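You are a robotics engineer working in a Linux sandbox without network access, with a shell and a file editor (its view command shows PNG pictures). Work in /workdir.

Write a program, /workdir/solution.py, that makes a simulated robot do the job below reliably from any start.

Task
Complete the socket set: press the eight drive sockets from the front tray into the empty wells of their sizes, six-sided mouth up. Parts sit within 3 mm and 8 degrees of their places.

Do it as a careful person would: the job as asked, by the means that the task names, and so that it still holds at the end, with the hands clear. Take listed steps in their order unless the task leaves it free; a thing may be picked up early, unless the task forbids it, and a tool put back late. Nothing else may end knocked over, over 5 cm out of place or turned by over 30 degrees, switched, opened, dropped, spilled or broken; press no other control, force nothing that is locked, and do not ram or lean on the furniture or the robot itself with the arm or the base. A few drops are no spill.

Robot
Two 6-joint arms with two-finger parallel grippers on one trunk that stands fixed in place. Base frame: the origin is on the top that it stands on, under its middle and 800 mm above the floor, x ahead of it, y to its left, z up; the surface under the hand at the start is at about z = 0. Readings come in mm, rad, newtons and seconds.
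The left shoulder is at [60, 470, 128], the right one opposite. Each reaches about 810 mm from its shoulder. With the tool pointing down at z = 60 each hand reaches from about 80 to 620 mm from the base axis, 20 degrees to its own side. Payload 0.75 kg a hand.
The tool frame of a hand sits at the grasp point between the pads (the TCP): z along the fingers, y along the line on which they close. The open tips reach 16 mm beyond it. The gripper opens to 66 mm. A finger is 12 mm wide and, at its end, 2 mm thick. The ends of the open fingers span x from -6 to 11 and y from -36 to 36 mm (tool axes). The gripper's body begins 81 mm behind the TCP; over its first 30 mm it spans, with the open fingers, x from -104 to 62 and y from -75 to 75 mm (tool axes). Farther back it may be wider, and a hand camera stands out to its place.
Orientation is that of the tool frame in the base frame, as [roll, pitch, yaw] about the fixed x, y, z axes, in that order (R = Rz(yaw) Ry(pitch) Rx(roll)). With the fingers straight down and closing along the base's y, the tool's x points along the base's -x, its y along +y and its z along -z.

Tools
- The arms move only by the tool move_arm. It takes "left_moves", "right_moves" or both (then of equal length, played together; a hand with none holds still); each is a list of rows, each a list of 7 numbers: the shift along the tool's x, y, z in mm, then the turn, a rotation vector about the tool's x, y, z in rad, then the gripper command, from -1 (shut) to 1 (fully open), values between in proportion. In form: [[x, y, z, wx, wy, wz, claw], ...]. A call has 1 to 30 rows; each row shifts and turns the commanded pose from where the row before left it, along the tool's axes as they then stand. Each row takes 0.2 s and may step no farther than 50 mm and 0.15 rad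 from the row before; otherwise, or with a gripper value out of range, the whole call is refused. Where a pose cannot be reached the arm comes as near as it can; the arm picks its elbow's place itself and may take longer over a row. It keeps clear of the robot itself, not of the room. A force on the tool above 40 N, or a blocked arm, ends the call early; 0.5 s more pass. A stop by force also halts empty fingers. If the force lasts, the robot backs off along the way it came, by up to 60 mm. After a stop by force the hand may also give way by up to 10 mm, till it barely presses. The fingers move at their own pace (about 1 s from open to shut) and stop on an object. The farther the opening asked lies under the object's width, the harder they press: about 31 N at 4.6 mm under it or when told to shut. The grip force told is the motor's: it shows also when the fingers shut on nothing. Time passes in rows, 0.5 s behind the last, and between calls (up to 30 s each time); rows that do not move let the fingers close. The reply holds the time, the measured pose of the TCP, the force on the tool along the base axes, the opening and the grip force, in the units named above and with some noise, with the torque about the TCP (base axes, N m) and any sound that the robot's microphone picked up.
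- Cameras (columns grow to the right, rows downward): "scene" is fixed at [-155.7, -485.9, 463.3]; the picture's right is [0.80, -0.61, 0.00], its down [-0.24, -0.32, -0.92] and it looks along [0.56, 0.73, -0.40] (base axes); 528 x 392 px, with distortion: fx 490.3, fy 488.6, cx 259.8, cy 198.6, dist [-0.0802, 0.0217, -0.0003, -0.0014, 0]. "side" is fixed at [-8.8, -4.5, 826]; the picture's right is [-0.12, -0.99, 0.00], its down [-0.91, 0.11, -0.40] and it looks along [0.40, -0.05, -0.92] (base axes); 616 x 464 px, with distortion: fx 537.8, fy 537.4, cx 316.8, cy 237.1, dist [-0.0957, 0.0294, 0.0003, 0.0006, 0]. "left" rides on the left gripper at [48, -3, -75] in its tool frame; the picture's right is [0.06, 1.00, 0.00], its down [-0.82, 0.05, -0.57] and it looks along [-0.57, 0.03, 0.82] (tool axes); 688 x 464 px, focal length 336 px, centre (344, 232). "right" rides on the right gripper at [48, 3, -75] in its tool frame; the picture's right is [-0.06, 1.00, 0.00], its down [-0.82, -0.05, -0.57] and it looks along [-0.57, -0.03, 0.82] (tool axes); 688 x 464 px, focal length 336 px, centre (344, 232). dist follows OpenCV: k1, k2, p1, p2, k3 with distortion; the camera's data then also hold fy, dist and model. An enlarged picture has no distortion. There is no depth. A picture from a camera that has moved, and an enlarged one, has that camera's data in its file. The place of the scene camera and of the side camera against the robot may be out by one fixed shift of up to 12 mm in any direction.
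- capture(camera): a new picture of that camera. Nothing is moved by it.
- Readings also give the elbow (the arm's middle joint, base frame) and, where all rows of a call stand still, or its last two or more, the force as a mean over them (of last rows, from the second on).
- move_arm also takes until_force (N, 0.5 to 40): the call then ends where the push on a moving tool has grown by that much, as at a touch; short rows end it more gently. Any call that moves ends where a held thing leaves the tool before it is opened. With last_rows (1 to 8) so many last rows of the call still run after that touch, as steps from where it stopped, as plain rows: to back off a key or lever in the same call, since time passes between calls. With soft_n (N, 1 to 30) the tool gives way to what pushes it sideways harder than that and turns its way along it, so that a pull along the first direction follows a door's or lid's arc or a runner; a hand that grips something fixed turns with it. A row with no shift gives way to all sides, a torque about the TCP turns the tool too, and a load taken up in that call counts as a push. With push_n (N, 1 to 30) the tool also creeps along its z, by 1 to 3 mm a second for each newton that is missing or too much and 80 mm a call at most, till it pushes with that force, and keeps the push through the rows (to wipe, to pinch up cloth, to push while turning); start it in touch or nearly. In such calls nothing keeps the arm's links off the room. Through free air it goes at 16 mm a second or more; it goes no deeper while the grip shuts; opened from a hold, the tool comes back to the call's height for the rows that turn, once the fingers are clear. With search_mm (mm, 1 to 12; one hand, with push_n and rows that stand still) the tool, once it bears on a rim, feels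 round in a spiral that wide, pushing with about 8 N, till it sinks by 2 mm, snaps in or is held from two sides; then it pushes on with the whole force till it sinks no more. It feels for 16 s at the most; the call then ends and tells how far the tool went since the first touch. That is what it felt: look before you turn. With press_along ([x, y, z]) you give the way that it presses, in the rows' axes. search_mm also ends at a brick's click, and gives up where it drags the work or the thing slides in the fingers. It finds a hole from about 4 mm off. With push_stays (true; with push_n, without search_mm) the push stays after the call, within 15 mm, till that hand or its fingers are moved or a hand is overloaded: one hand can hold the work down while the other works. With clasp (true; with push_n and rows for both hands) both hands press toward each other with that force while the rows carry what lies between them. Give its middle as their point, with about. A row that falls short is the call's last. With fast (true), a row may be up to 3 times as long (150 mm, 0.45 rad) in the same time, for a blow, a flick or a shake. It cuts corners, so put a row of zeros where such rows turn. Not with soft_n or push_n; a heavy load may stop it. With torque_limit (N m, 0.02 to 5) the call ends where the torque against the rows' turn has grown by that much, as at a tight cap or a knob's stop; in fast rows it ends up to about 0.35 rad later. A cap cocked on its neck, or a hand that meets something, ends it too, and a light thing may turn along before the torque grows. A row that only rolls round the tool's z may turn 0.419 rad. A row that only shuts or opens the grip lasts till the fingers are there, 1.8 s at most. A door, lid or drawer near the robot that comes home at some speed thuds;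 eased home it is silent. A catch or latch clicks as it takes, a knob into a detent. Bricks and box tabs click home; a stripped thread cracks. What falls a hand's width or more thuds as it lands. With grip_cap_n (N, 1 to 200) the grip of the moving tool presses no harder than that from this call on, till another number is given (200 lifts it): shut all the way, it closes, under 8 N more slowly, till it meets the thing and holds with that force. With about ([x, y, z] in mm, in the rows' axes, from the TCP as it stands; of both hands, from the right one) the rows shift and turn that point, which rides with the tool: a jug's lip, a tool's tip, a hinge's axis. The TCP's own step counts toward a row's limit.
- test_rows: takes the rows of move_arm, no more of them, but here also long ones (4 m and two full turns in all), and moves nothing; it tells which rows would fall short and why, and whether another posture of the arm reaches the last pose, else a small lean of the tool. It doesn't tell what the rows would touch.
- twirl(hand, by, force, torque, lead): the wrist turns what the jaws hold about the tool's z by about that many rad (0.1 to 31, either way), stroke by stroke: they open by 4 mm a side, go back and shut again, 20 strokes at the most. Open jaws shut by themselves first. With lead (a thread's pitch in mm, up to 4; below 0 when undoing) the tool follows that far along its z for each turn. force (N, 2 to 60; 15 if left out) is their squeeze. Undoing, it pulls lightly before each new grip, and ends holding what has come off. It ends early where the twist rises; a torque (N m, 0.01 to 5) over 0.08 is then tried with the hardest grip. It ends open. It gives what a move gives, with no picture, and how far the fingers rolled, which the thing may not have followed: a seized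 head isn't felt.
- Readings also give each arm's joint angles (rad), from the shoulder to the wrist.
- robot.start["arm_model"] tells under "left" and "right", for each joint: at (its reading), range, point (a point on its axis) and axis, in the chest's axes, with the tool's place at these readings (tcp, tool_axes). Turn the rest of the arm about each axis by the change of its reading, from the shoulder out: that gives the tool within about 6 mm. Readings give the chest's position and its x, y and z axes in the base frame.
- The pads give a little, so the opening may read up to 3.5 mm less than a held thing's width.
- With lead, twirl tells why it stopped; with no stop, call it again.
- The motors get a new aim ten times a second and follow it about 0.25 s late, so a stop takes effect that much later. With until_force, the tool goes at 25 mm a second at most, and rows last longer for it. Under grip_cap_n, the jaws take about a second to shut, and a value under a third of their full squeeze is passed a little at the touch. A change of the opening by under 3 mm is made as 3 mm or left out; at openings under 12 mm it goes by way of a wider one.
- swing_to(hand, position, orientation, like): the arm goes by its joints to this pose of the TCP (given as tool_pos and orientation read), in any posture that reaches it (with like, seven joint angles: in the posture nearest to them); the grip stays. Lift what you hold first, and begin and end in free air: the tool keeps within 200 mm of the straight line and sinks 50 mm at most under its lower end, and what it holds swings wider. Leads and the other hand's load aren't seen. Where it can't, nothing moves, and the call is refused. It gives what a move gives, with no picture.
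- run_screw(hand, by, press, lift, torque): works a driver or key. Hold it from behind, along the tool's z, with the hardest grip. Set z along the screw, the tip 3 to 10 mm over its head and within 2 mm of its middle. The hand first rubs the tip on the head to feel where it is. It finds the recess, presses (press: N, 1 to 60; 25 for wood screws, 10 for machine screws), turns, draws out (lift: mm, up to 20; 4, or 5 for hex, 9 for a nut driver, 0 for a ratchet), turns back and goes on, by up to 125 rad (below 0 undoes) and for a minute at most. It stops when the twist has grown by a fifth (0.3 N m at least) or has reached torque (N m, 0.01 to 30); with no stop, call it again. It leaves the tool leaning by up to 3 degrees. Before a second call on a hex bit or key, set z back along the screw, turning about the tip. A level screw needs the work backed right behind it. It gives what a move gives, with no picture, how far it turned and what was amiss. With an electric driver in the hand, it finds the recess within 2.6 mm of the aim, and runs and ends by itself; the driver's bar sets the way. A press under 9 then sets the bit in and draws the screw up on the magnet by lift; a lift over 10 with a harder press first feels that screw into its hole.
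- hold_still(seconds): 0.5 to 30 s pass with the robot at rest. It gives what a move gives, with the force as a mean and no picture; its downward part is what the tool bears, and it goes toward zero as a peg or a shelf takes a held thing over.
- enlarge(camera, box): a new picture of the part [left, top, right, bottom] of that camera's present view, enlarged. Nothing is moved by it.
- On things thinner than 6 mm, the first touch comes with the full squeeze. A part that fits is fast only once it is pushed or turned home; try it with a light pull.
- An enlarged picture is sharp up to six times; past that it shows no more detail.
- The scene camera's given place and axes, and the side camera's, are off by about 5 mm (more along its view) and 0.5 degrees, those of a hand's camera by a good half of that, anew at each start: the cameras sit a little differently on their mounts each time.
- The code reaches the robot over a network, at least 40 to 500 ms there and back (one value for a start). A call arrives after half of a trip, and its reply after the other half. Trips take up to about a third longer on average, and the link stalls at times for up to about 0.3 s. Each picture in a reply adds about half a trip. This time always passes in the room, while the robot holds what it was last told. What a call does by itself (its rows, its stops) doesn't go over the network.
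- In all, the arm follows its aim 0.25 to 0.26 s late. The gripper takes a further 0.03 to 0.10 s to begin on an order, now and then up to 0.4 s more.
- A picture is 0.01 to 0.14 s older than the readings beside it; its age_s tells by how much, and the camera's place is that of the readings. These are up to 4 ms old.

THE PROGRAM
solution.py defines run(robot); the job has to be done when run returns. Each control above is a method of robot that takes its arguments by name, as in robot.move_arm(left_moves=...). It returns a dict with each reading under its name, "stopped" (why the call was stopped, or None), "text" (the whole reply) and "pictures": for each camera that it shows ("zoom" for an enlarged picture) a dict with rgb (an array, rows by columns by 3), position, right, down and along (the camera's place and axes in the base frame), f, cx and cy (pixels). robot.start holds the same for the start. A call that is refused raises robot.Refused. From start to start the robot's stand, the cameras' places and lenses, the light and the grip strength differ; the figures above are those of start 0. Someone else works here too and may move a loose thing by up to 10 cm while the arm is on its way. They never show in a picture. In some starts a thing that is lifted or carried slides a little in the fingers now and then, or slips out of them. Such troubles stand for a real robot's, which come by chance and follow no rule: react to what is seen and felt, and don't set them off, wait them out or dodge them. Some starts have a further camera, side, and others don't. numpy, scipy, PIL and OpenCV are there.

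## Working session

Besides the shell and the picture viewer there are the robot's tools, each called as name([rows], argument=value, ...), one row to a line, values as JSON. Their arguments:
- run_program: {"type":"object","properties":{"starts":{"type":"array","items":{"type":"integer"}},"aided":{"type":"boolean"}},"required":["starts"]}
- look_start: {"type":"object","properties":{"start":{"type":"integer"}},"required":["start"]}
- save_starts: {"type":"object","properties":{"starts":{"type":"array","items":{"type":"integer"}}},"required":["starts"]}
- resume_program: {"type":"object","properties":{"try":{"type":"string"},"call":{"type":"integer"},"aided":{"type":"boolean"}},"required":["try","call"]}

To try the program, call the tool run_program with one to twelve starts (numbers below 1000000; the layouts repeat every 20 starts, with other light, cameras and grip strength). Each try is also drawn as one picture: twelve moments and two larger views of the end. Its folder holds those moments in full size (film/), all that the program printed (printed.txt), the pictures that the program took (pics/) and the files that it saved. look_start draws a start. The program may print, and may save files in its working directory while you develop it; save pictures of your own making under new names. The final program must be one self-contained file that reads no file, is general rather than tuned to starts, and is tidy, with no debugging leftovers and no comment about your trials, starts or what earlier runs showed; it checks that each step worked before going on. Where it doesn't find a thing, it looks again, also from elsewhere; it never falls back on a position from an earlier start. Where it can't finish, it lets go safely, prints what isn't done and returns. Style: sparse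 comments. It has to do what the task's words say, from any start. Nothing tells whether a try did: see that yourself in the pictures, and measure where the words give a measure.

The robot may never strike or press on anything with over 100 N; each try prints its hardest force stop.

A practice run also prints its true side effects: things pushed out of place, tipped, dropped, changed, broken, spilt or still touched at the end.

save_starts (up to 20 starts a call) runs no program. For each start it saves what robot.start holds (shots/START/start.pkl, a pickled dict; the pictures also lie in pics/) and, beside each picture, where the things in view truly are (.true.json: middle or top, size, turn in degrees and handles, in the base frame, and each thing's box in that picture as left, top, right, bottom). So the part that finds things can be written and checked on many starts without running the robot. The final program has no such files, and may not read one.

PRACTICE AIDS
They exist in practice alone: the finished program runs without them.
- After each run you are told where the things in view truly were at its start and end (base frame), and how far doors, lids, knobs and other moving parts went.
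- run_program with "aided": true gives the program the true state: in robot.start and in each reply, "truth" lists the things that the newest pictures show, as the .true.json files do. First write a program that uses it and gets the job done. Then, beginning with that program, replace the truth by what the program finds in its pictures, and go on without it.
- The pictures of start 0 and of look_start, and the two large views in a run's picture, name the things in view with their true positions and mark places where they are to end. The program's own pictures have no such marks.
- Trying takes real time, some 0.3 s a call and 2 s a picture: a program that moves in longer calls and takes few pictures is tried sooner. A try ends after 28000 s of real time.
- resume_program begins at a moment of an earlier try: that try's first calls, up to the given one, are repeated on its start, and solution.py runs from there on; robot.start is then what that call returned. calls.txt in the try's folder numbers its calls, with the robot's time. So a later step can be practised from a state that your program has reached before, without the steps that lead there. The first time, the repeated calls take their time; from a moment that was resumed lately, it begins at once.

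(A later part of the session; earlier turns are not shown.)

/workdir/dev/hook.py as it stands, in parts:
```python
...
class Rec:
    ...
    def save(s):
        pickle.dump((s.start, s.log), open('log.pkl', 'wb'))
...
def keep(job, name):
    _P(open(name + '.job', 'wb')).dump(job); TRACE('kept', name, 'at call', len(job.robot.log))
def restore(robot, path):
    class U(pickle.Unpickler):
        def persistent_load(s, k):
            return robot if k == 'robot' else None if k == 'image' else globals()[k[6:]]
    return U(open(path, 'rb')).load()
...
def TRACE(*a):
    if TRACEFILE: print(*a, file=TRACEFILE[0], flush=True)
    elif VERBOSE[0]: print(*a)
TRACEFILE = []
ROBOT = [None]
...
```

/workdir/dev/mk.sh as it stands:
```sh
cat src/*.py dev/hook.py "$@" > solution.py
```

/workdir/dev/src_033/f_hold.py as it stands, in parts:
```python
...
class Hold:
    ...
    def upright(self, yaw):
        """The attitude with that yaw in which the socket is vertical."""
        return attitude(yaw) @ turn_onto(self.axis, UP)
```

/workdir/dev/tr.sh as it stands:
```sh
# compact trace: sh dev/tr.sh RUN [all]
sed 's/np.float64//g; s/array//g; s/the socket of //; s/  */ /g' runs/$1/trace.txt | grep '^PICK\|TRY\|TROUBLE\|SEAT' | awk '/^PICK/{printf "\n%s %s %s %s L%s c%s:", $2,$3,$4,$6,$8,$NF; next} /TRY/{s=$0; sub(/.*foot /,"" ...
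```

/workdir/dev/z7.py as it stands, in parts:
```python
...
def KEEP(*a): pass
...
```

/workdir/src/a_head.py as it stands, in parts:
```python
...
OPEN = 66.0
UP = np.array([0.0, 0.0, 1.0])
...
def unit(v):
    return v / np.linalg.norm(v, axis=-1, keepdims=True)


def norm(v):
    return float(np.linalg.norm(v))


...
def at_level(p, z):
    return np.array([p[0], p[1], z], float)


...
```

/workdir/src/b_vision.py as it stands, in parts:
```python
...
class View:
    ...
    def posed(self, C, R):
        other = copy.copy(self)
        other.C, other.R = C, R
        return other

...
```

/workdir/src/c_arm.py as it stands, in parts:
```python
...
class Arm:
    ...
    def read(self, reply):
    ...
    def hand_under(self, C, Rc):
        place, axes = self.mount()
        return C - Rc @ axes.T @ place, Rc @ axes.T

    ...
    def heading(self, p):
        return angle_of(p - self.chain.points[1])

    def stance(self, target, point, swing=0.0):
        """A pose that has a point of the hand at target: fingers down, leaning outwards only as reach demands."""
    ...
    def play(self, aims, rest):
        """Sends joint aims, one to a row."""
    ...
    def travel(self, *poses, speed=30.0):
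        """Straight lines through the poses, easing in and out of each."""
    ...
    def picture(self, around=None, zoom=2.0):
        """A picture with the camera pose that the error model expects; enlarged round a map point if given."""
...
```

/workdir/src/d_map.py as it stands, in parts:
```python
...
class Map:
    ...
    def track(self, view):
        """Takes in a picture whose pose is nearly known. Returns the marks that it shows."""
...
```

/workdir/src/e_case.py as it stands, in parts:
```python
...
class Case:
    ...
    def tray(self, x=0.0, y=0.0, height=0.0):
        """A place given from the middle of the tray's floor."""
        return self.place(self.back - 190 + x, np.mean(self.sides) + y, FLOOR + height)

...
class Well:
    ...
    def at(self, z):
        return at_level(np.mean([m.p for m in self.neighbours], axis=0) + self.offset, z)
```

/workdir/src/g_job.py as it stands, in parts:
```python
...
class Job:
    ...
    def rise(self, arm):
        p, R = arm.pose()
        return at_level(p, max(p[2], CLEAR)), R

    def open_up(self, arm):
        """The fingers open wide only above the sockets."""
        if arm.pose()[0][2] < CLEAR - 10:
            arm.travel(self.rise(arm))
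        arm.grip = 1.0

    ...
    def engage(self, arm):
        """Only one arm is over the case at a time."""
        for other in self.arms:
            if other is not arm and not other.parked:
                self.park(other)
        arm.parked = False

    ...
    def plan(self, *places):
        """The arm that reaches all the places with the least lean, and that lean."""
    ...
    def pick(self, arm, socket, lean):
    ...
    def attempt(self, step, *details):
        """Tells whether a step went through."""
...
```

run_program(starts=[25,20,27,29,24,31], aided=true)

```text
start 25: the program ran to its end; ended at 976 s after 527 calls; force stops 0; side effects: none; picture: runs/037_start25/film.png
truly, at the start (base frame, mm): three-eighths drive socket middle [261.0, 108.0, 23.0], turned -90.0 degrees; three-eighths drive socket middle [260.0, -64.0, 23.0], turned -90.0 degrees; three-eighths drive socket middle [260.0, 22.0, 23.0], turned 83.0 degrees; three-eighths drive socket middle [279.0, 151.0, 21.0], turned 83.0 degrees; three-eighths drive socket middle [260.0, -150.0, 21.0], turned 78.0 degrees; three-eighths drive socket middle [278.0, -21.0, 21.0], turned 87.0 degrees; quarter drive socket middle [279.0, 65.0, 20.0], turned 80.0 degrees; quarter drive socket middle [270.0, -116.0, 20.0], turned -9.0 degrees; small ratchet reversing lever middle [351.0, 144.0, 36.0], turned to -24.0 degrees (shut -24.0, open 24.0); small ratchet release button middle [352.0, 163.0, 36.0], slid to -0.0 (shut 0.0, open 2.0); small ratchet middle [352.0, 102.0, 30.0], turned -90.0 degrees; quarter drive socket middle [310.0, 220.0, 26.0], turned 89.0 degrees; quarter drive socket middle [329.0, 220.0, 26.0], turned -42.0 degrees; quarter drive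 socket middle [291.0, 220.0, 26.0], turned 88.0 degrees; quarter drive socket middle [351.0, 218.0, 26.0], turned 150.0 degrees; quarter drive socket middle [274.0, 220.0, 26.0], turned 90.0 degrees
truly, at the end (base frame, mm): three-eighths drive socket middle [458.0, 30.0, 23.0], turned -121.0 degrees; three-eighths drive socket middle [459.0, 97.0, 23.0], turned -119.0 degrees; three-eighths drive socket middle [459.0, -56.0, 23.0], turned 61.0 degrees; three-eighths drive socket middle [461.0, 174.0, 25.0], turned 48.0 degrees; three-eighths drive socket middle [463.0, -151.0, 25.0], turned 108.0 degrees; three-eighths drive socket middle [438.0, 217.0, 25.0], turned 152.0 degrees; quarter drive socket middle [275.0, -218.0, 26.0], turned 12.0 degrees; quarter drive socket middle [228.0, 220.0, 26.0], turned 61.0 degrees; flange nut middle [260.0, 282.0, 23.0], turned -90.0 degrees; wide stud washer middle [260.0, 282.0, 19.0], turned -90.0 degrees; flange nut middle [371.0, 278.0, 23.0], turned -90.0 degrees; steel parts dish middle [270.0, -430.0, 21.0], turned -90.0 degrees; wide stud washer middle [371.0, 278.0, 19.0], turned -90.0 degrees; quarter drive socket middle [292.0, -218.0, 26.0], turned 153.0 degrees; quarter drive socket middle [310.0, -218.0, 26.0], turned 87.0 degrees; quarter drive socket middle [329.0, -218.0, 26.0], turned -115.0 degrees
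truly, parts that move: small ratchet reversing lever turns from -24 (shut) to 24 (open) degrees: -24 at the start, -24 to -24 on the way, -24 at the end; small ratchet release button slides from 0 (shut) to 2 (open) mm: -0 at the start, -0 to -0 on the way, -0 at the end; large ratchet release button slides from 0 (shut) to 2 (open) mm: -0 at the start, -0 to -0 on the way, -0 at the end; large ratchet reversing lever turns from -24 (shut) to 24 (open) degrees: -24 at the start, -24 to -24 on the way, -24 at the end
a move fell short: stopped in row 6 (right hand): the held thing left the tool; the commanded pose is now the measured one
all 8 sockets are seated

start 20: the program ran to its end; ended at 818 s after 569 calls; force stops 0; side effects: none; picture: runs/037_start20/film.png
truly, at the start (base frame, mm): three-eighths drive socket middle [311.0, 108.0, 23.0], turned -90.0 degrees; three-eighths drive socket middle [310.0, -64.0, 23.0], turned -90.0 degrees; three-eighths drive socket middle [310.0, 22.0, 23.0], turned 83.0 degrees; three-eighths drive socket middle [329.0, 151.0, 21.0], turned 83.0 degrees; three-eighths drive socket middle [310.0, -150.0, 21.0], turned 78.0 degrees; three-eighths drive socket middle [328.0, -21.0, 21.0], turned 87.0 degrees; quarter drive socket middle [329.0, 65.0, 20.0], turned 80.0 degrees; quarter drive socket middle [320.0, -116.0, 20.0], turned -9.0 degrees; small ratchet reversing lever middle [401.0, 144.0, 36.0], turned to -24.0 degrees (shut -24.0, open 24.0); small ratchet release button middle [402.0, 163.0, 36.0], slid to -0.0 (shut 0.0, open 2.0); nylon pouch middle [433.0, -106.0, 28.0]; small ratchet middle [402.0, 102.0, 30.0], turned -90.0 degrees; quarter drive socket middle [342.0, -218.0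, 26.0], turned 153.0 degrees; quarter drive socket middle [309.0, -218.0, 26.0], turned -12.0 degrees; quarter drive socket middle [307.0, 220.0, 26.0], turned -105.0 degrees; quarter drive socket middle [360.0, -218.0, 26.0], turned 87.0 degrees
truly, at the end (base frame, mm): three-eighths drive socket middle [507.0, 30.0, 23.0], turned -77.0 degrees; three-eighths drive socket middle [509.0, 97.0, 23.0], turned -122.0 degrees; three-eighths drive socket middle [510.0, -56.0, 23.0], turned 120.0 degrees; three-eighths drive socket middle [511.0, 175.0, 25.0], turned 39.0 degrees; three-eighths drive socket middle [513.0, -151.0, 25.0], turned 120.0 degrees; three-eighths drive socket middle [488.0, 217.0, 25.0], turned 150.0 degrees; quarter drive socket middle [325.0, -218.0, 26.0], turned 24.0 degrees; quarter drive socket middle [280.0, 220.0, 26.0], turned 55.0 degrees; flange nut middle [310.0, 282.0, 23.0], turned -90.0 degrees; wide stud washer middle [310.0, 282.0, 19.0], turned -90.0 degrees; quarter drive socket middle [294.0, -218.0, 26.0], turned 159.0 degrees; quarter drive socket middle [279.0, -218.0, 26.0], turned -173.0 degrees; quarter drive socket middle [309.0, -218.0, 26.0], turned -12.0 degrees; steel parts dish middle [320.0, -430.0, 21.0], turned -90.0 degrees; quarter drive socket middle [264.0, -218.0, 26.0], turned -21.0 degrees; quarter drive socket middle [292.0, 220.0, 26.0], turned 36.0 degrees
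truly, parts that move: small ratchet reversing lever turns from -24 (shut) to 24 (open) degrees: -24 at the start, -24 to -24 on the way, -24 at the end; small ratchet release button slides from 0 (shut) to 2 (open) mm: -0 at the start, -0 to -0 on the way, -0 at the end; large ratchet release button slides from 0 (shut) to 2 (open) mm: -0 at the start, -0 to -0 on the way, -0 at the end; large ratchet reversing lever turns from -24 (shut) to 24 (open) degrees: -24 at the start, -24 to -24 on the way, -24 at the end
all 8 sockets are seated

start 27: the program ran to its end; ended at 2179 s after 1001 calls; force stops 0; side effects: none; picture: runs/037_start27/film.png
truly, at the start (base frame, mm): three-eighths drive socket middle [261.0, 58.0, 23.0], turned -90.0 degrees; three-eighths drive socket middle [260.0, -114.0, 23.0], turned -90.0 degrees; three-eighths drive socket middle [260.0, -28.0, 23.0], turned 83.0 degrees; three-eighths drive socket middle [279.0, 101.0, 21.0], turned 83.0 degrees; three-eighths drive socket middle [260.0, -200.0, 21.0], turned 78.0 degrees; three-eighths drive socket middle [278.0, -71.0, 21.0], turned 87.0 degrees; quarter drive socket middle [279.0, 15.0, 20.0], turned 80.0 degrees; quarter drive socket middle [270.0, -166.0, 20.0], turned -9.0 degrees; small ratchet reversing lever middle [351.0, 94.0, 36.0], turned to -24.0 degrees (shut -24.0, open 24.0); small ratchet middle [352.0, 52.0, 30.0], turned -90.0 degrees; small ratchet release button middle [352.0, 113.0, 36.0], slid to -0.0 (shut 0.0, open 2.0); large ratchet reversing lever middle [419.0, 92.0, 36.0], turned to -24.0 degrees (shut -24.0, open 24.0); spinner handle middle [385.0, 43.0, 24.0], turned -102.0 degrees; large ratchet middle [420.0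, 31.0, 28.0], turned -90.0 degrees; large ratchet release button middle [421.0, 116.0, 36.0], slid to -0.0 (shut 0.0, open 2.0); quarter drive socket middle [351.0, 168.0, 26.0], turned 150.0 degrees
truly, at the end (base frame, mm): three-eighths drive socket middle [383.0, 64.0, 49.0], turned -128.0 degrees; three-eighths drive socket middle [458.0, 46.0, 23.0], turned -102.0 degrees; three-eighths drive socket middle [460.0, -107.0, 23.0], turned 106.0 degrees; three-eighths drive socket middle [462.0, 124.0, 25.0], turned 58.0 degrees; three-eighths drive socket middle [337.0, -199.0, 45.0], turned 86.0 degrees; three-eighths drive socket middle [438.0, 167.0, 25.0], turned 68.0 degrees; quarter drive socket middle [275.0, -268.0, 26.0], turned 8.0 degrees; quarter drive socket middle [228.0, 170.0, 26.0], turned 23.0 degrees; quarter drive socket middle [293.0, -268.0, 26.0], turned 153.0 degrees; quarter drive socket middle [259.0, -268.0, 26.0], turned -12.0 degrees; quarter drive socket middle [310.0, -268.0, 26.0], turned 87.0 degrees; quarter drive socket middle [244.0, -268.0, 26.0], turned 159.0 degrees; quarter drive socket middle [329.0, -268.0, 26.0], turned -115.0 degrees; quarter drive socket middle [229.0, -268.0, 26.0], turned -173.0 degrees; quarter drive socket middle [350.0, -268.0, 26.0], turned 6.0 degrees; flange nut middle [260.0, 232.0, 23.0], turned -90.0 degrees
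truly, parts that move: small ratchet reversing lever turns from -24 (shut) to 24 (open) degrees: -24 at the start, -24 to -24 on the way, -24 at the end; small ratchet release button slides from 0 (shut) to 2 (open) mm: -0 at the start, -0 to -0 on the way, -0 at the end; large ratchet reversing lever turns from -24 (shut) to 24 (open) degrees: -24 at the start, -24 to -24 on the way, -24 at the end; large ratchet release button slides from 0 (shut) to 2 (open) mm: -0 at the start, -0 to -0 on the way, -0 at the end
a move fell short: stopped in row 6 (left hand): the held thing left the tool; the commanded pose is now the measured one
a move fell short: stopped in row 13 (right hand): the held thing left the tool; the commanded pose is now the measured one
a move fell short: stopped in row 13 (right hand): the held thing left the tool; the commanded pose is now the measured one
the socket of 11 x 25 mm goes back for a new grasp
the fingers did not get down beside the socket of 18 x 27 mm
the socket of 18 x 27 mm was not grasped
no lying socket was found in the tray
the fingers did not get down beside the socket of 18 x 27 mm
the fingers did not get down beside the socket of 18 x 27 mm
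not done: 2 of the 8 sockets are not seated

start 29: the program ran to its end; ended at 739 s after 553 calls; force stops 0; side effects: none; picture: runs/037_start29/film.png
truly, at the start (base frame, mm): three-eighths drive socket middle [311.0, 108.0, 23.0], turned -90.0 degrees; three-eighths drive socket middle [310.0, -64.0, 23.0], turned -90.0 degrees; three-eighths drive socket middle [310.0, 22.0, 23.0], turned 83.0 degrees; three-eighths drive socket middle [329.0, 151.0, 21.0], turned 83.0 degrees; three-eighths drive socket middle [310.0, -150.0, 21.0], turned 78.0 degrees; three-eighths drive socket middle [328.0, -21.0, 21.0], turned 87.0 degrees; quarter drive socket middle [329.0, 65.0, 20.0], turned 80.0 degrees; quarter drive socket middle [320.0, -116.0, 20.0], turned -9.0 degrees; small ratchet release button middle [402.0, 163.0, 36.0], slid to -0.0 (shut 0.0, open 2.0); small ratchet reversing lever middle [401.0, 144.0, 36.0], turned to -24.0 degrees (shut -24.0, open 24.0); quarter drive socket middle [379.0, 220.0, 26.0], turned -42.0 degrees; quarter drive socket middle [360.0, 220.0, 26.0], turned 89.0 degrees; quarter drive socket middle [401.0, 218.0, 26.0], turned 150.0 degrees; quarter drive socket middle [341.0, 220.0, 26.0], turned 88.0 degrees; small ratchet middle [402.0, 102.0, 30.0], turned -90.0 degrees; quarter drive socket middle [324.0, 220.0, 26.0], turned 90.0 degrees
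truly, at the end (base frame, mm): three-eighths drive socket middle [508.0, 30.0, 23.0], turned -78.0 degrees; three-eighths drive socket middle [509.0, 97.0, 23.0], turned -121.0 degrees; three-eighths drive socket middle [509.0, -56.0, 23.0], turned 109.0 degrees; three-eighths drive socket middle [511.0, 174.0, 25.0], turned 40.0 degrees; three-eighths drive socket middle [513.0, -151.0, 25.0], turned 121.0 degrees; three-eighths drive socket middle [488.0, 217.0, 25.0], turned 149.0 degrees; quarter drive socket middle [325.0, -218.0, 26.0], turned 12.0 degrees; quarter drive socket middle [278.0, 220.0, 26.0], turned 56.0 degrees; flange nut middle [310.0, 282.0, 23.0], turned -90.0 degrees; wide stud washer middle [310.0, 282.0, 19.0], turned -90.0 degrees; steel parts dish middle [320.0, -430.0, 21.0], turned -90.0 degrees; quarter drive socket middle [292.0, 220.0, 26.0], turned 36.0 degrees; quarter drive socket middle [264.0, 220.0, 26.0], turned 98.0 degrees; quarter drive socket middle [279.0, -218.0, 26.0], turned -173.0 degrees; quarter drive socket middle [294.0, -218.0, 26.0], turned 159.0 degrees; quarter drive socket middle [307.0, 220.0, 26.0], turned -105.0 degrees
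truly, parts that move: small ratchet release button slides from 0 (shut) to 2 (open) mm: -0 at the start, -0 to -0 on the way, -0 at the end; small ratchet reversing lever turns from -24 (shut) to 24 (open) degrees: -24 at the start, -24 to -24 on the way, -24 at the end; large ratchet release button slides from 0 (shut) to 2 (open) mm: -0 at the start, -0 to -0 on the way, -0 at the end; large ratchet reversing lever turns from -24 (shut) to 24 (open) degrees: -24 at the start, -24 to -24 on the way, -24 at the end
all 8 sockets are seated

start 24: the program ran to its end; ended at 796 s after 569 calls; force stops 0; side effects: none; picture: runs/037_start24/film.png
truly, at the start (base frame, mm): three-eighths drive socket middle [261.0, 58.0, 23.0], turned -90.0 degrees; three-eighths drive socket middle [260.0, -114.0, 23.0], turned -90.0 degrees; three-eighths drive socket middle [260.0, -28.0, 23.0], turned 83.0 degrees; three-eighths drive socket middle [279.0, 101.0, 21.0], turned 83.0 degrees; three-eighths drive socket middle [260.0, -200.0, 21.0], turned 78.0 degrees; three-eighths drive socket middle [278.0, -71.0, 21.0], turned 87.0 degrees; quarter drive socket middle [279.0, 15.0, 20.0], turned 80.0 degrees; quarter drive socket middle [270.0, -166.0, 20.0], turned -9.0 degrees; small ratchet reversing lever middle [351.0, 94.0, 36.0], turned to -24.0 degrees (shut -24.0, open 24.0); small ratchet release button middle [352.0, 113.0, 36.0], slid to -0.0 (shut 0.0, open 2.0); small ratchet middle [352.0, 52.0, 30.0], turned -90.0 degrees; large ratchet reversing lever middle [419.0, 92.0, 36.0], turned to -24.0 degrees (shut -24.0, open 24.0); large ratchet release button middle [421.0, 116.0, 36.0], slid to -0.0 (shut 0.0, open 2.0); quarter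 drive socket middle [329.0, 170.0, 26.0], turned -42.0 degrees; quarter drive socket middle [351.0, 168.0, 26.0], turned 150.0 degrees; quarter drive socket middle [310.0, 170.0, 26.0], turned 89.0 degrees
truly, at the end (base frame, mm): three-eighths drive socket middle [457.0, -20.0, 23.0], turned -67.0 degrees; three-eighths drive socket middle [458.0, 47.0, 23.0], turned -116.0 degrees; three-eighths drive socket middle [460.0, -106.0, 23.0], turned 108.0 degrees; three-eighths drive socket middle [462.0, 124.0, 25.0], turned 51.0 degrees; three-eighths drive socket middle [463.0, -202.0, 25.0], turned 118.0 degrees; three-eighths drive socket middle [437.0, 167.0, 25.0], turned 149.0 degrees; quarter drive socket middle [275.0, -268.0, 26.0], turned 15.0 degrees; quarter drive socket middle [228.0, 171.0, 26.0], turned 21.0 degrees; quarter drive socket middle [259.0, -268.0, 26.0], turned -12.0 degrees; quarter drive socket middle [292.0, -268.0, 26.0], turned 153.0 degrees; quarter drive socket middle [244.0, -268.0, 26.0], turned 159.0 degrees; quarter drive socket middle [310.0, -268.0, 26.0], turned 87.0 degrees; quarter drive socket middle [229.0, -268.0, 26.0], turned -173.0 degrees; quarter drive socket middle [329.0, -268.0, 26.0], turned -115.0 degrees; quarter drive socket middle [214.0, -268.0, 26.0], turned -21.0 degrees; quarter drive socket middle [350.0, -268.0, 26.0], turned 6.0 degrees
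truly, parts that move: small ratchet reversing lever turns from -24 (shut) to 24 (open) degrees: -24 at the start, -24 to -24 on the way, -24 at the end; small ratchet release button slides from 0 (shut) to 2 (open) mm: -0 at the start, -0 to -0 on the way, -0 at the end; large ratchet reversing lever turns from -24 (shut) to 24 (open) degrees: -24 at the start, -24 to -24 on the way, -24 at the end; large ratchet release button slides from 0 (shut) to 2 (open) mm: -0 at the start, -0 to -0 on the way, -0 at the end
the socket of 11 x 25 mm goes back for a new grasp
all 8 sockets are seated

start 31: the program ran to its end; ended at 889 s after 568 calls; force stops 0; side effects: none; picture: runs/037_start31/film.png
truly, at the start (base frame, mm): three-eighths drive socket middle [261.0, 108.0, 23.0], turned -90.0 degrees; three-eighths drive socket middle [260.0, -64.0, 23.0], turned -90.0 degrees; three-eighths drive socket middle [260.0, 22.0, 23.0], turned 83.0 degrees; three-eighths drive socket middle [279.0, 151.0, 21.0], turned 83.0 degrees; three-eighths drive socket middle [260.0, -150.0, 21.0], turned 78.0 degrees; three-eighths drive socket middle [278.0, -21.0, 21.0], turned 87.0 degrees; quarter drive socket middle [279.0, 65.0, 20.0], turned 80.0 degrees; quarter drive socket middle [270.0, -116.0, 20.0], turned -9.0 degrees; small ratchet reversing lever middle [351.0, 144.0, 36.0], turned to -24.0 degrees (shut -24.0, open 24.0); small ratchet release button middle [352.0, 163.0, 36.0], slid to -0.0 (shut 0.0, open 2.0); small ratchet middle [352.0, 102.0, 30.0], turned -90.0 degrees; large ratchet reversing lever middle [419.0, 142.0, 36.0], turned to -24.0 degrees (shut -24.0, open 24.0); nylon pouch middle [383.0, -106.0, 28.0]; quarter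 drive socket middle [329.0, -218.0, 26.0], turned -115.0 degrees; quarter drive socket middle [310.0, -218.0, 26.0], turned 87.0 degrees; large ratchet release button middle [421.0, 166.0, 36.0], slid to -0.0 (shut 0.0, open 2.0)
truly, at the end (base frame, mm): three-eighths drive socket middle [457.0, 29.0, 23.0], turned -124.0 degrees; three-eighths drive socket middle [459.0, 97.0, 23.0], turned -113.0 degrees; three-eighths drive socket middle [460.0, -56.0, 23.0], turned 101.0 degrees; three-eighths drive socket middle [462.0, 174.0, 25.0], turned 47.0 degrees; three-eighths drive socket middle [463.0, -151.0, 25.0], turned 105.0 degrees; three-eighths drive socket middle [438.0, 217.0, 25.0], turned 151.0 degrees; quarter drive socket middle [275.0, -219.0, 26.0], turned 11.0 degrees; quarter drive socket middle [229.0, 220.0, 26.0], turned 57.0 degrees; flange nut middle [260.0, 282.0, 23.0], turned -90.0 degrees; wide stud washer middle [260.0, 282.0, 19.0], turned -90.0 degrees; steel parts dish middle [270.0, -430.0, 21.0], turned -90.0 degrees; quarter drive socket middle [292.0, -218.0, 26.0], turned 153.0 degrees; quarter drive socket middle [310.0, -218.0, 26.0], turned 87.0 degrees; quarter drive socket middle [291.0, 220.0, 26.0], turned 88.0 degrees; quarter drive socket middle [274.0, 220.0, 26.0], turned 90.0 degrees; quarter drive socket middle [310.0, 220.0, 26.0], turned 89.0 degrees
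truly, parts that move: small ratchet reversing lever turns from -24 (shut) to 24 (open) degrees: -24 at the start, -24 to -24 on the way, -24 at the end; small ratchet release button slides from 0 (shut) to 2 (open) mm: -0 at the start, -0 to -0 on the way, -0 at the end; large ratchet reversing lever turns from -24 (shut) to 24 (open) degrees: -24 at the start, -24 to -24 on the way, -24 at the end; large ratchet release button slides from 0 (shut) to 2 (open) mm: -0 at the start, -0 to -0 on the way, -0 at the end
the pictures of the two hands do not fit together
all 8 sockets are seated
```

View /workdir/runs/037_start27/film.png

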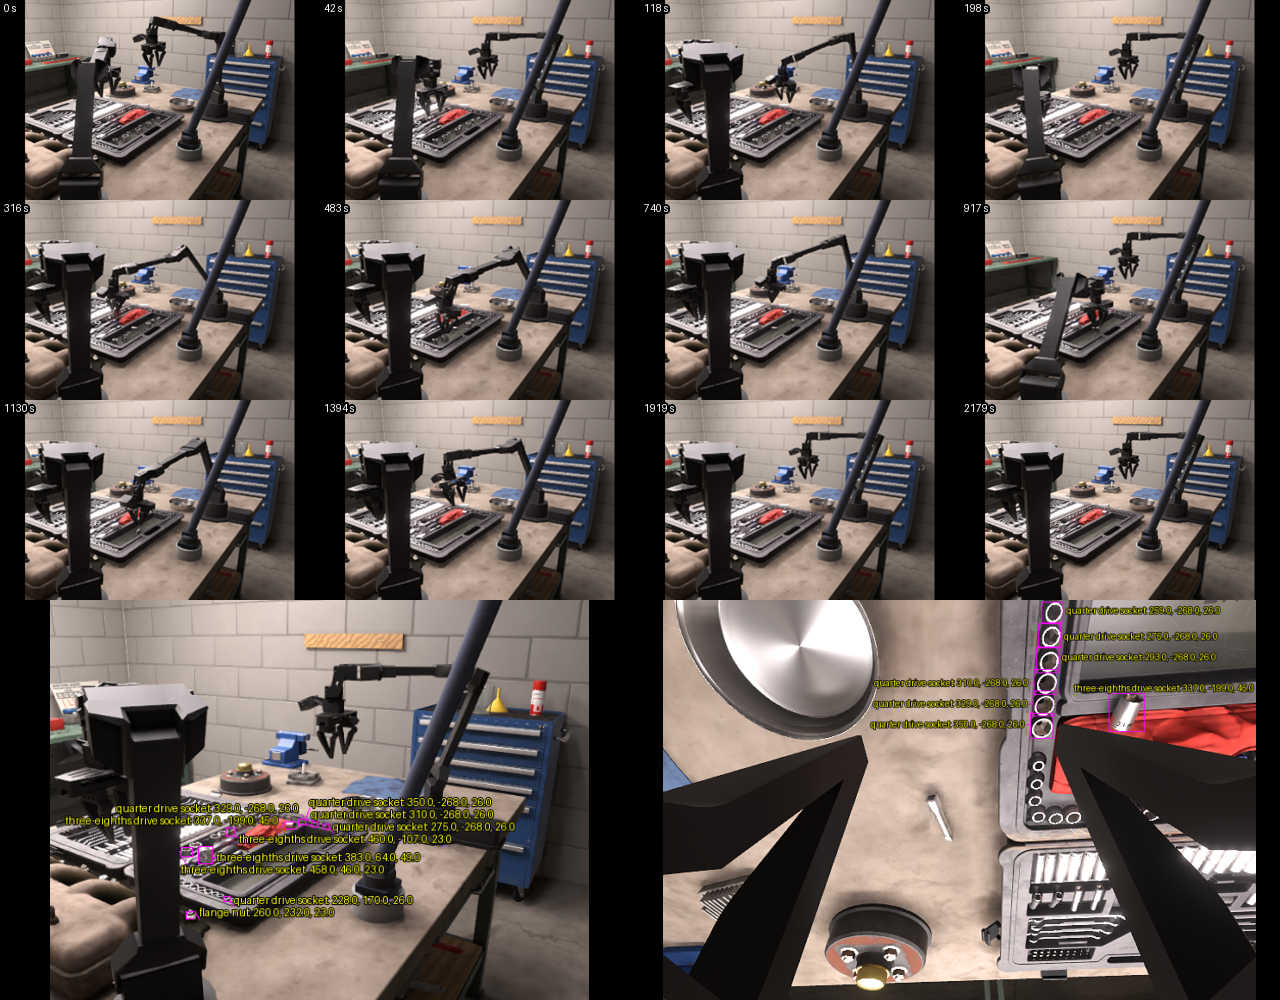

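```bash
cd /workdir; for s in 25 20 27 29 24 31; do sh dev/tr.sh 037_start$s | sed 's/ t [0-9.]* *//g; s/ x / /; s/ L[0-9]* c[0-9]*//' | cut -c1-100 | tr '\n' '|'; echo; echo; done; cat > dev/z11.py <<'E'
import pickle, numpy as np, sys, glob
np.set_printoptions(suppress=True, precision=1, linewidth=200)
for d in sorted(glob.glob('runs/0[23]*')):
    try: txt = open(d + '/printed.txt').read()
    except Exception: continue
    if 'left the tool' not in txt: continue
    start, log = pickle.load(open(d + '/log.pkl', 'rb'))
    for i, (n, kw, rep) in enumerate(log):
        if rep.get('stopped') and 'left the tool' in rep['stopped']:
            side = list(kw)[0][:-6]; prev = [r for n2, k2, r in log[:i] if n2 == 'move_arm'][-1]
            shut = [r for n2, k2, r in log[:i] if n2 == 'move_arm' and k2.get(side + '_moves', [[0]*7])[-1][6] > -1 and side + '_moves' in k2][-1]
            print(d[5:], i + 1, side, rep['stopped'][11:17], 'of', len(kw[side + '_moves']), 'from', np.array(prev[side + '_tool_pos']), 'to', np.array(rep[side + '_tool_pos']), 'w', prev[side + '_grip_width'], 'F', prev[side + '_finger_force'], 't %.1f dt %.1f since open %.1f' % (rep['clock'], rep['clock'] - prev['clock'], rep['clock'] - shut['clock']))
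    del log
E
python dev/z11.py
```

```text
|14 27 left: [-0.6 0.7 -5.5]S37.6|28 30 left: [ 0.7 0.8 -7.7]S38.5|25 30 left: [ 0.7 0.8 -5.5]S38.4|11 25 left: [-0.1 -0.1 -5.3]S37.9|19 27 left: [ 1.5 -0.8 2.6][-0. -0.1 -5.4]S37.7|14 25 right: [ 0.1 -0.2 -5.7]S37.8|22 30 right: !a move fell short: stopped in row 6 (right hand): the held t|18 27 right: [ 0.6 0.1 -5.6]S37.7|22 30 right: [ 0.1 -0.9 -5.2]S38.5|

|25 30 left: [ 2.4 -1.7 4. ][ 0.5 0. -6.4]S38.6|12 25 left: [ 0.1 0.7 -5.3]S38.0|28 30 left: [ 0.5 0.8 -7.7]S38.6|14 27 left: [ 0.8 0.3 -5.5]S37.4|19 27 left: [ 0.5 0.2 -6.1]S38.0|14 25 right: [-0.8 -1.7 5.2][ 2.6 0.6 -0.5][-0.3 -0.4 -5.5]S38.1|18 27 right: [ 0.2 -0. -5.4]S37.9|22 30 right: [2. 0.4 4.2][ 0.3 -1.1 -7. ]S38.6|

|14 27 left: !a move fell short: stopped in row 6 (left hand): the held th|22 30 right: [ 0.5 -0.6 -6.3]S38.6|14 25 right: [ 0.2 -1.2 5.5][0.3 0.4 0. ][-2.1 -0.7 5.2][-0.7 -0.2 -5.7]S38.4|28 30 right: !a move fell short: stopped in row 13 (right hand): the held |25 30 left: [-0.2 0.9 -5.5]S35.3|19 27 left: [ 0.8 0.7 -6.2]S38.2|18 27 right: !a move fell short: stopped in row 13 (right hand): the held |11 25 right: !11 x 25 mm goes back for a new grasp call 446|11 25 left: [ 0.3 0.2 -5. ]S38.3|14 27 left: [ 0.8 0.6 -5.5]S38.1 !the fingers did not get down beside 18 x 27 mm call 755 !18 x 27 m|

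|12 25 left: [-0.3 0.5 -6.2]S38.3|25 30 left: [ 1.9 -1. 2.8][-0.1 -0.1 -5.4]S38.4|28 30 left: [ 1.9 -0.4 3.1][ 0.9 1.4 -5.2]S38.3|19 27 left: [ 0.5 0.5 -6.7]S38.1|14 27 left: [ 0.8 0.3 -5.5]S37.5|18 27 right: [0.9 0.2 2.9][ 0.2 0.8 -4.9]S38.2|14 25 right: [-0.5 -0.4 -7.1]S38.5|22 30 right: [ 0.4 -0.9 -5.3]S38.4|

|14 27 left: [-0.2 0.7 -5.2]S38.1|20 27 left: [ 0.7 -0.3 -7.5]S38.5|25 30 left: [ 0.8 -0.5 -5.2]S36.2|28 30 right: [ 0.4 -0.4 -8.5]S39.1|14 25 right: [-0.6 -0.5 -5. ]S39.3|23 30 right: [ 0.2 0.1 -5.2]S39.1|18 27 right: [ 1.5 -0.4 4.2][ 0.2 -0.2 -6.8]S38.8|12 25 right: !11 x 25 mm goes back for a new grasp call 471|12 25 left: [-0.2 0.6 4.9][ 0.3 -0.4 -5.3]S38.2|

 !the pictures of the two hands do not fit together call 50|20 27 left: [ 1.3 -1.1 -5.3]S38.4|25 30 left: [ 0.6 -0.3 -7.2]S38.9|28 30 left: [ 1.1 0.6 -5.8]S39.2|14 27 left: [ 0.8 0.8 -5.7]S38.3|12 25 left: [-0. 1.7 5.1][ 0.8 -1.9 -0.1][ 0.8 0.2 -5.5]S38.7|14 25 right: [ 0.1 -0.7 -6. ]S38.8|18 27 right: [ 0.3 -0.7 -5.6]S38.7|23 30 right: [ 1.1 0.2 -5.2]S38.6|

023_start1 157 left row 3  of 3 from [272.5 -74.6  96.5] to [270.3 -74.3  90.1] w 24.1 F 32.9 t 301.0 dt 2.1 since open 61.7
023_start1 319 right row 10 of 16 from [ 260.1 -199.3   41.3] to [ 343.9 -202.4   91.5] w 17.2 F 32.7 t 546.3 dt 3.5 since open 4.6
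023_start2 173 left row 6  of 18 from [260.  -66.2  40.4] to [269.  -59.1  83. ] w 24.2 F 32.8 t 325.9 dt 2.9 since open 4.3
033_start30 360 left row 10 of 19 from [ 262.3 -125.3   38.9] to [317.5 -73.1  77.4] w 24.0 F 32.5 t 831.7 dt 3.6 since open 4.8
036_start25 646 right row 10 of 16 from [ 257.2 -145.7   41.6] to [ 351.4 -143.9   90.6] w 17.1 F 33.1 t 1510.6 dt 4.3 since open 5.8
037_start25 413 right row 6  of 16 from [252.9  33.1  41.1] to [257.2  27.4  79.1] w 21.7 F 33.1 t 756.7 dt 3.1 since open 4.5
037_start27 117 left row 6  of 20 from [274.5 -75.2  44.5] to [275.5 -72.   88.6] w 13.1 F 22.1 t 232.2 dt 2.9 since open 4.1
037_start27 275 right row 13 of 16 from [260.5  56.3  44.9] to [423.5 -16.   91.9] w 27.7 F 21.9 t 496.0 dt 4.4 since open 5.8
037_start27 414 right row 13 of 16 from [ 260.1 -198.6   39.6] to [ 422.8 -202.    95.8] w 17.1 F 22.3 t 740.1 dt 4.5 since open 5.7
```

```bash
cd /workdir && cp -r src dev/src_037 && ls runs/037*/wells*.job && cat > dev/drop.py <<'E'
def drop(job, socket, rng, frac=None):
    """practice only: lets go of a socket part of the way to its well"""
    arm, lean = job.plan(socket.top, socket.well.at(52))
    if lean > 0.45: arm, lean = job.plan(socket.top, socket.top)
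    job.pick(arm, socket, lean)
    hold = job.hold
    frac = frac or rng.uniform(0.55, 1.0)
    a, b = socket.top, socket.well.at(0) if job.plan(socket.well.at(52))[0] is arm else job.case.tray(120, arm.sign * 100)
    spot = at_level(a + frac * (b - a) + rng.normal(0, 8, 3), 72)
    R = hold.upright(arm.heading(spot) + rng.uniform(-0.5, 0.5))
    way = unit(at_level(b - a, 0))
    arm.travel((job.rise(arm)[0] + 15 * UP, job.rise(arm)[1]), (spot - 12 * way + 10 * UP - R @ hold.foot, R))
    arm.travel((spot - 12 * way - 8 * UP - R @ hold.foot, R))
    arm.grip = 2 * (2 * socket.radius + 14) / OPEN - 1
    arm.travel((spot + 22 * way - 8 * UP - R @ hold.foot, R), speed=24)
    arm.play([], rest=4)
    job.hold = None
    arm.travel((job.rise(arm)[0] + 20 * UP, R))
def attach(job, run):
    """gives the restored views their pictures back"""
    log = pickle.load(open('/workdir/runs/%s/log.pkl' % run, 'rb'))[1]
    call = int([f for f in os.listdir('/workdir/runs/' + run) if f.startswith('wells')][0][5:-4])
    pics = [list(r['pictures'].values())[0] for n, k, r in log[:call] if r.get('pictures')]
    for v, p in zip(job.map.views[::-1], pics[::-1]):
        v.gray, v.cache = p['rgb'].astype(np.float32).mean(axis=2), {}
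        v.rgb = p['rgb']
        assert norm(v.C - p['position']) < 45
def pack(v): return dict(gray=v.gray.astype(np.float16), f=v.f, c=v.c, C=v.C, R=v.R, side=v.arm.side)
def collect(robot, run, seed):
    TRACEFILE.append(open('trace.txt', 'w'))
    robot = ROBOT[0] = Rec(robot)
    rng = np.random.default_rng(seed)
    try:
        job = restore(robot, '/workdir/runs/%s/' % run + [f for f in os.listdir('/workdir/runs/' + run) if f.startswith('wells')][0])
        attach(job, run)
        first = job.map.views[:16]
        before = [(s.size, s.top.copy(), s.well.at(0)) for s in job.sockets]
        global KEEP; KEEP = lambda *a: None
        for s in sorted(job.sockets, key=lambda s: -s.top[1]):
            job.attempt(drop, job, s, rng)
        again, T = [], {}
        def note():
            for t in robot.log[-1][2]['truth']:
                if 'drive socket' in t['name']: T[tuple(t['centre'])] = t
        for old in first:
            arm = old.arm; job.engage(arm); job.open_up(arm)
            arm.travel(arm.hand_under(old.C, old.R))
            v = arm.picture(); note(); job.map.track(v); again.append(v)
        seated = np.array([m.p for m in job.case.seated])
        S = [t for t in T.values() if t['tilt'] < 3 and abs(t['foot_top_z'][1] - 38) < 1.1]
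        P = np.array([t['centre'] for t in S]); d = np.zeros(2)
        for _ in range(6):
            D = P[:, None, :2] - d - seated[None, :, :2]; i = np.linalg.norm(D, axis=2).argmin(1); d = d + np.median(D[np.arange(len(P)), i], axis=0)
        loose = [t for t in T.values() if not (t in S and np.linalg.norm(np.array(t['centre'][:2]) - d - seated[:, :2], axis=1).min() < 5)]
        TRACE('offset', d, [(t['centre'], t['size'], t['tilt'], t['yaw']) for t in loose])
        close = []
        for t in sorted(loose, key=lambda t: t['centre'][1]):
            c = np.array(t['centre']) - np.r_[d, 0]
            arm = min(job.arms, key=lambda a: norm(c - a.chain.points[1])); job.engage(arm)
            vs = []
            try:
                for swing, ahead in ((-1.2, -15), (0, -15), (1.2, -15), (0.3, 35)):
                    arm.travel(arm.stance(c, np.array([ahead, 0, 75.0]), swing))
                    job.map.track(arm.picture())
                    v = arm.picture(c, 2.5); vs.append(v.posed(job.map.views[-1].C, job.map.views[-1].R) if job.map.views[-1].q is v.q else v)
            except Trouble as e: TRACE(e)
            close.append((t, c, [pack(v) for v in vs]))
        pickle.dump(dict(first=[pack(v) for v in first], again=[pack(v) for v in again], close=close, before=before, offset=d,
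                         seated=[(m.p, m.outer) for m in job.case.seated], tray=job.case.tray(), ahead=job.case.ahead), open('drops.pkl', 'wb'))
        keep(job, 'dropped')
    finally:
        robot.save()
E
echo "def run(robot): collect(robot, '037_start25', 1)" > dev/e6.py; sh dev/mk.sh dev/drop.py dev/e6.py; python -c "import solution"
```

```text
runs/037_start20/wells111.job
runs/037_start24/wells105.job
runs/037_start25/wells105.job
runs/037_start27/wells105.job
runs/037_start29/wells111.job
runs/037_start31/wells158.job
```

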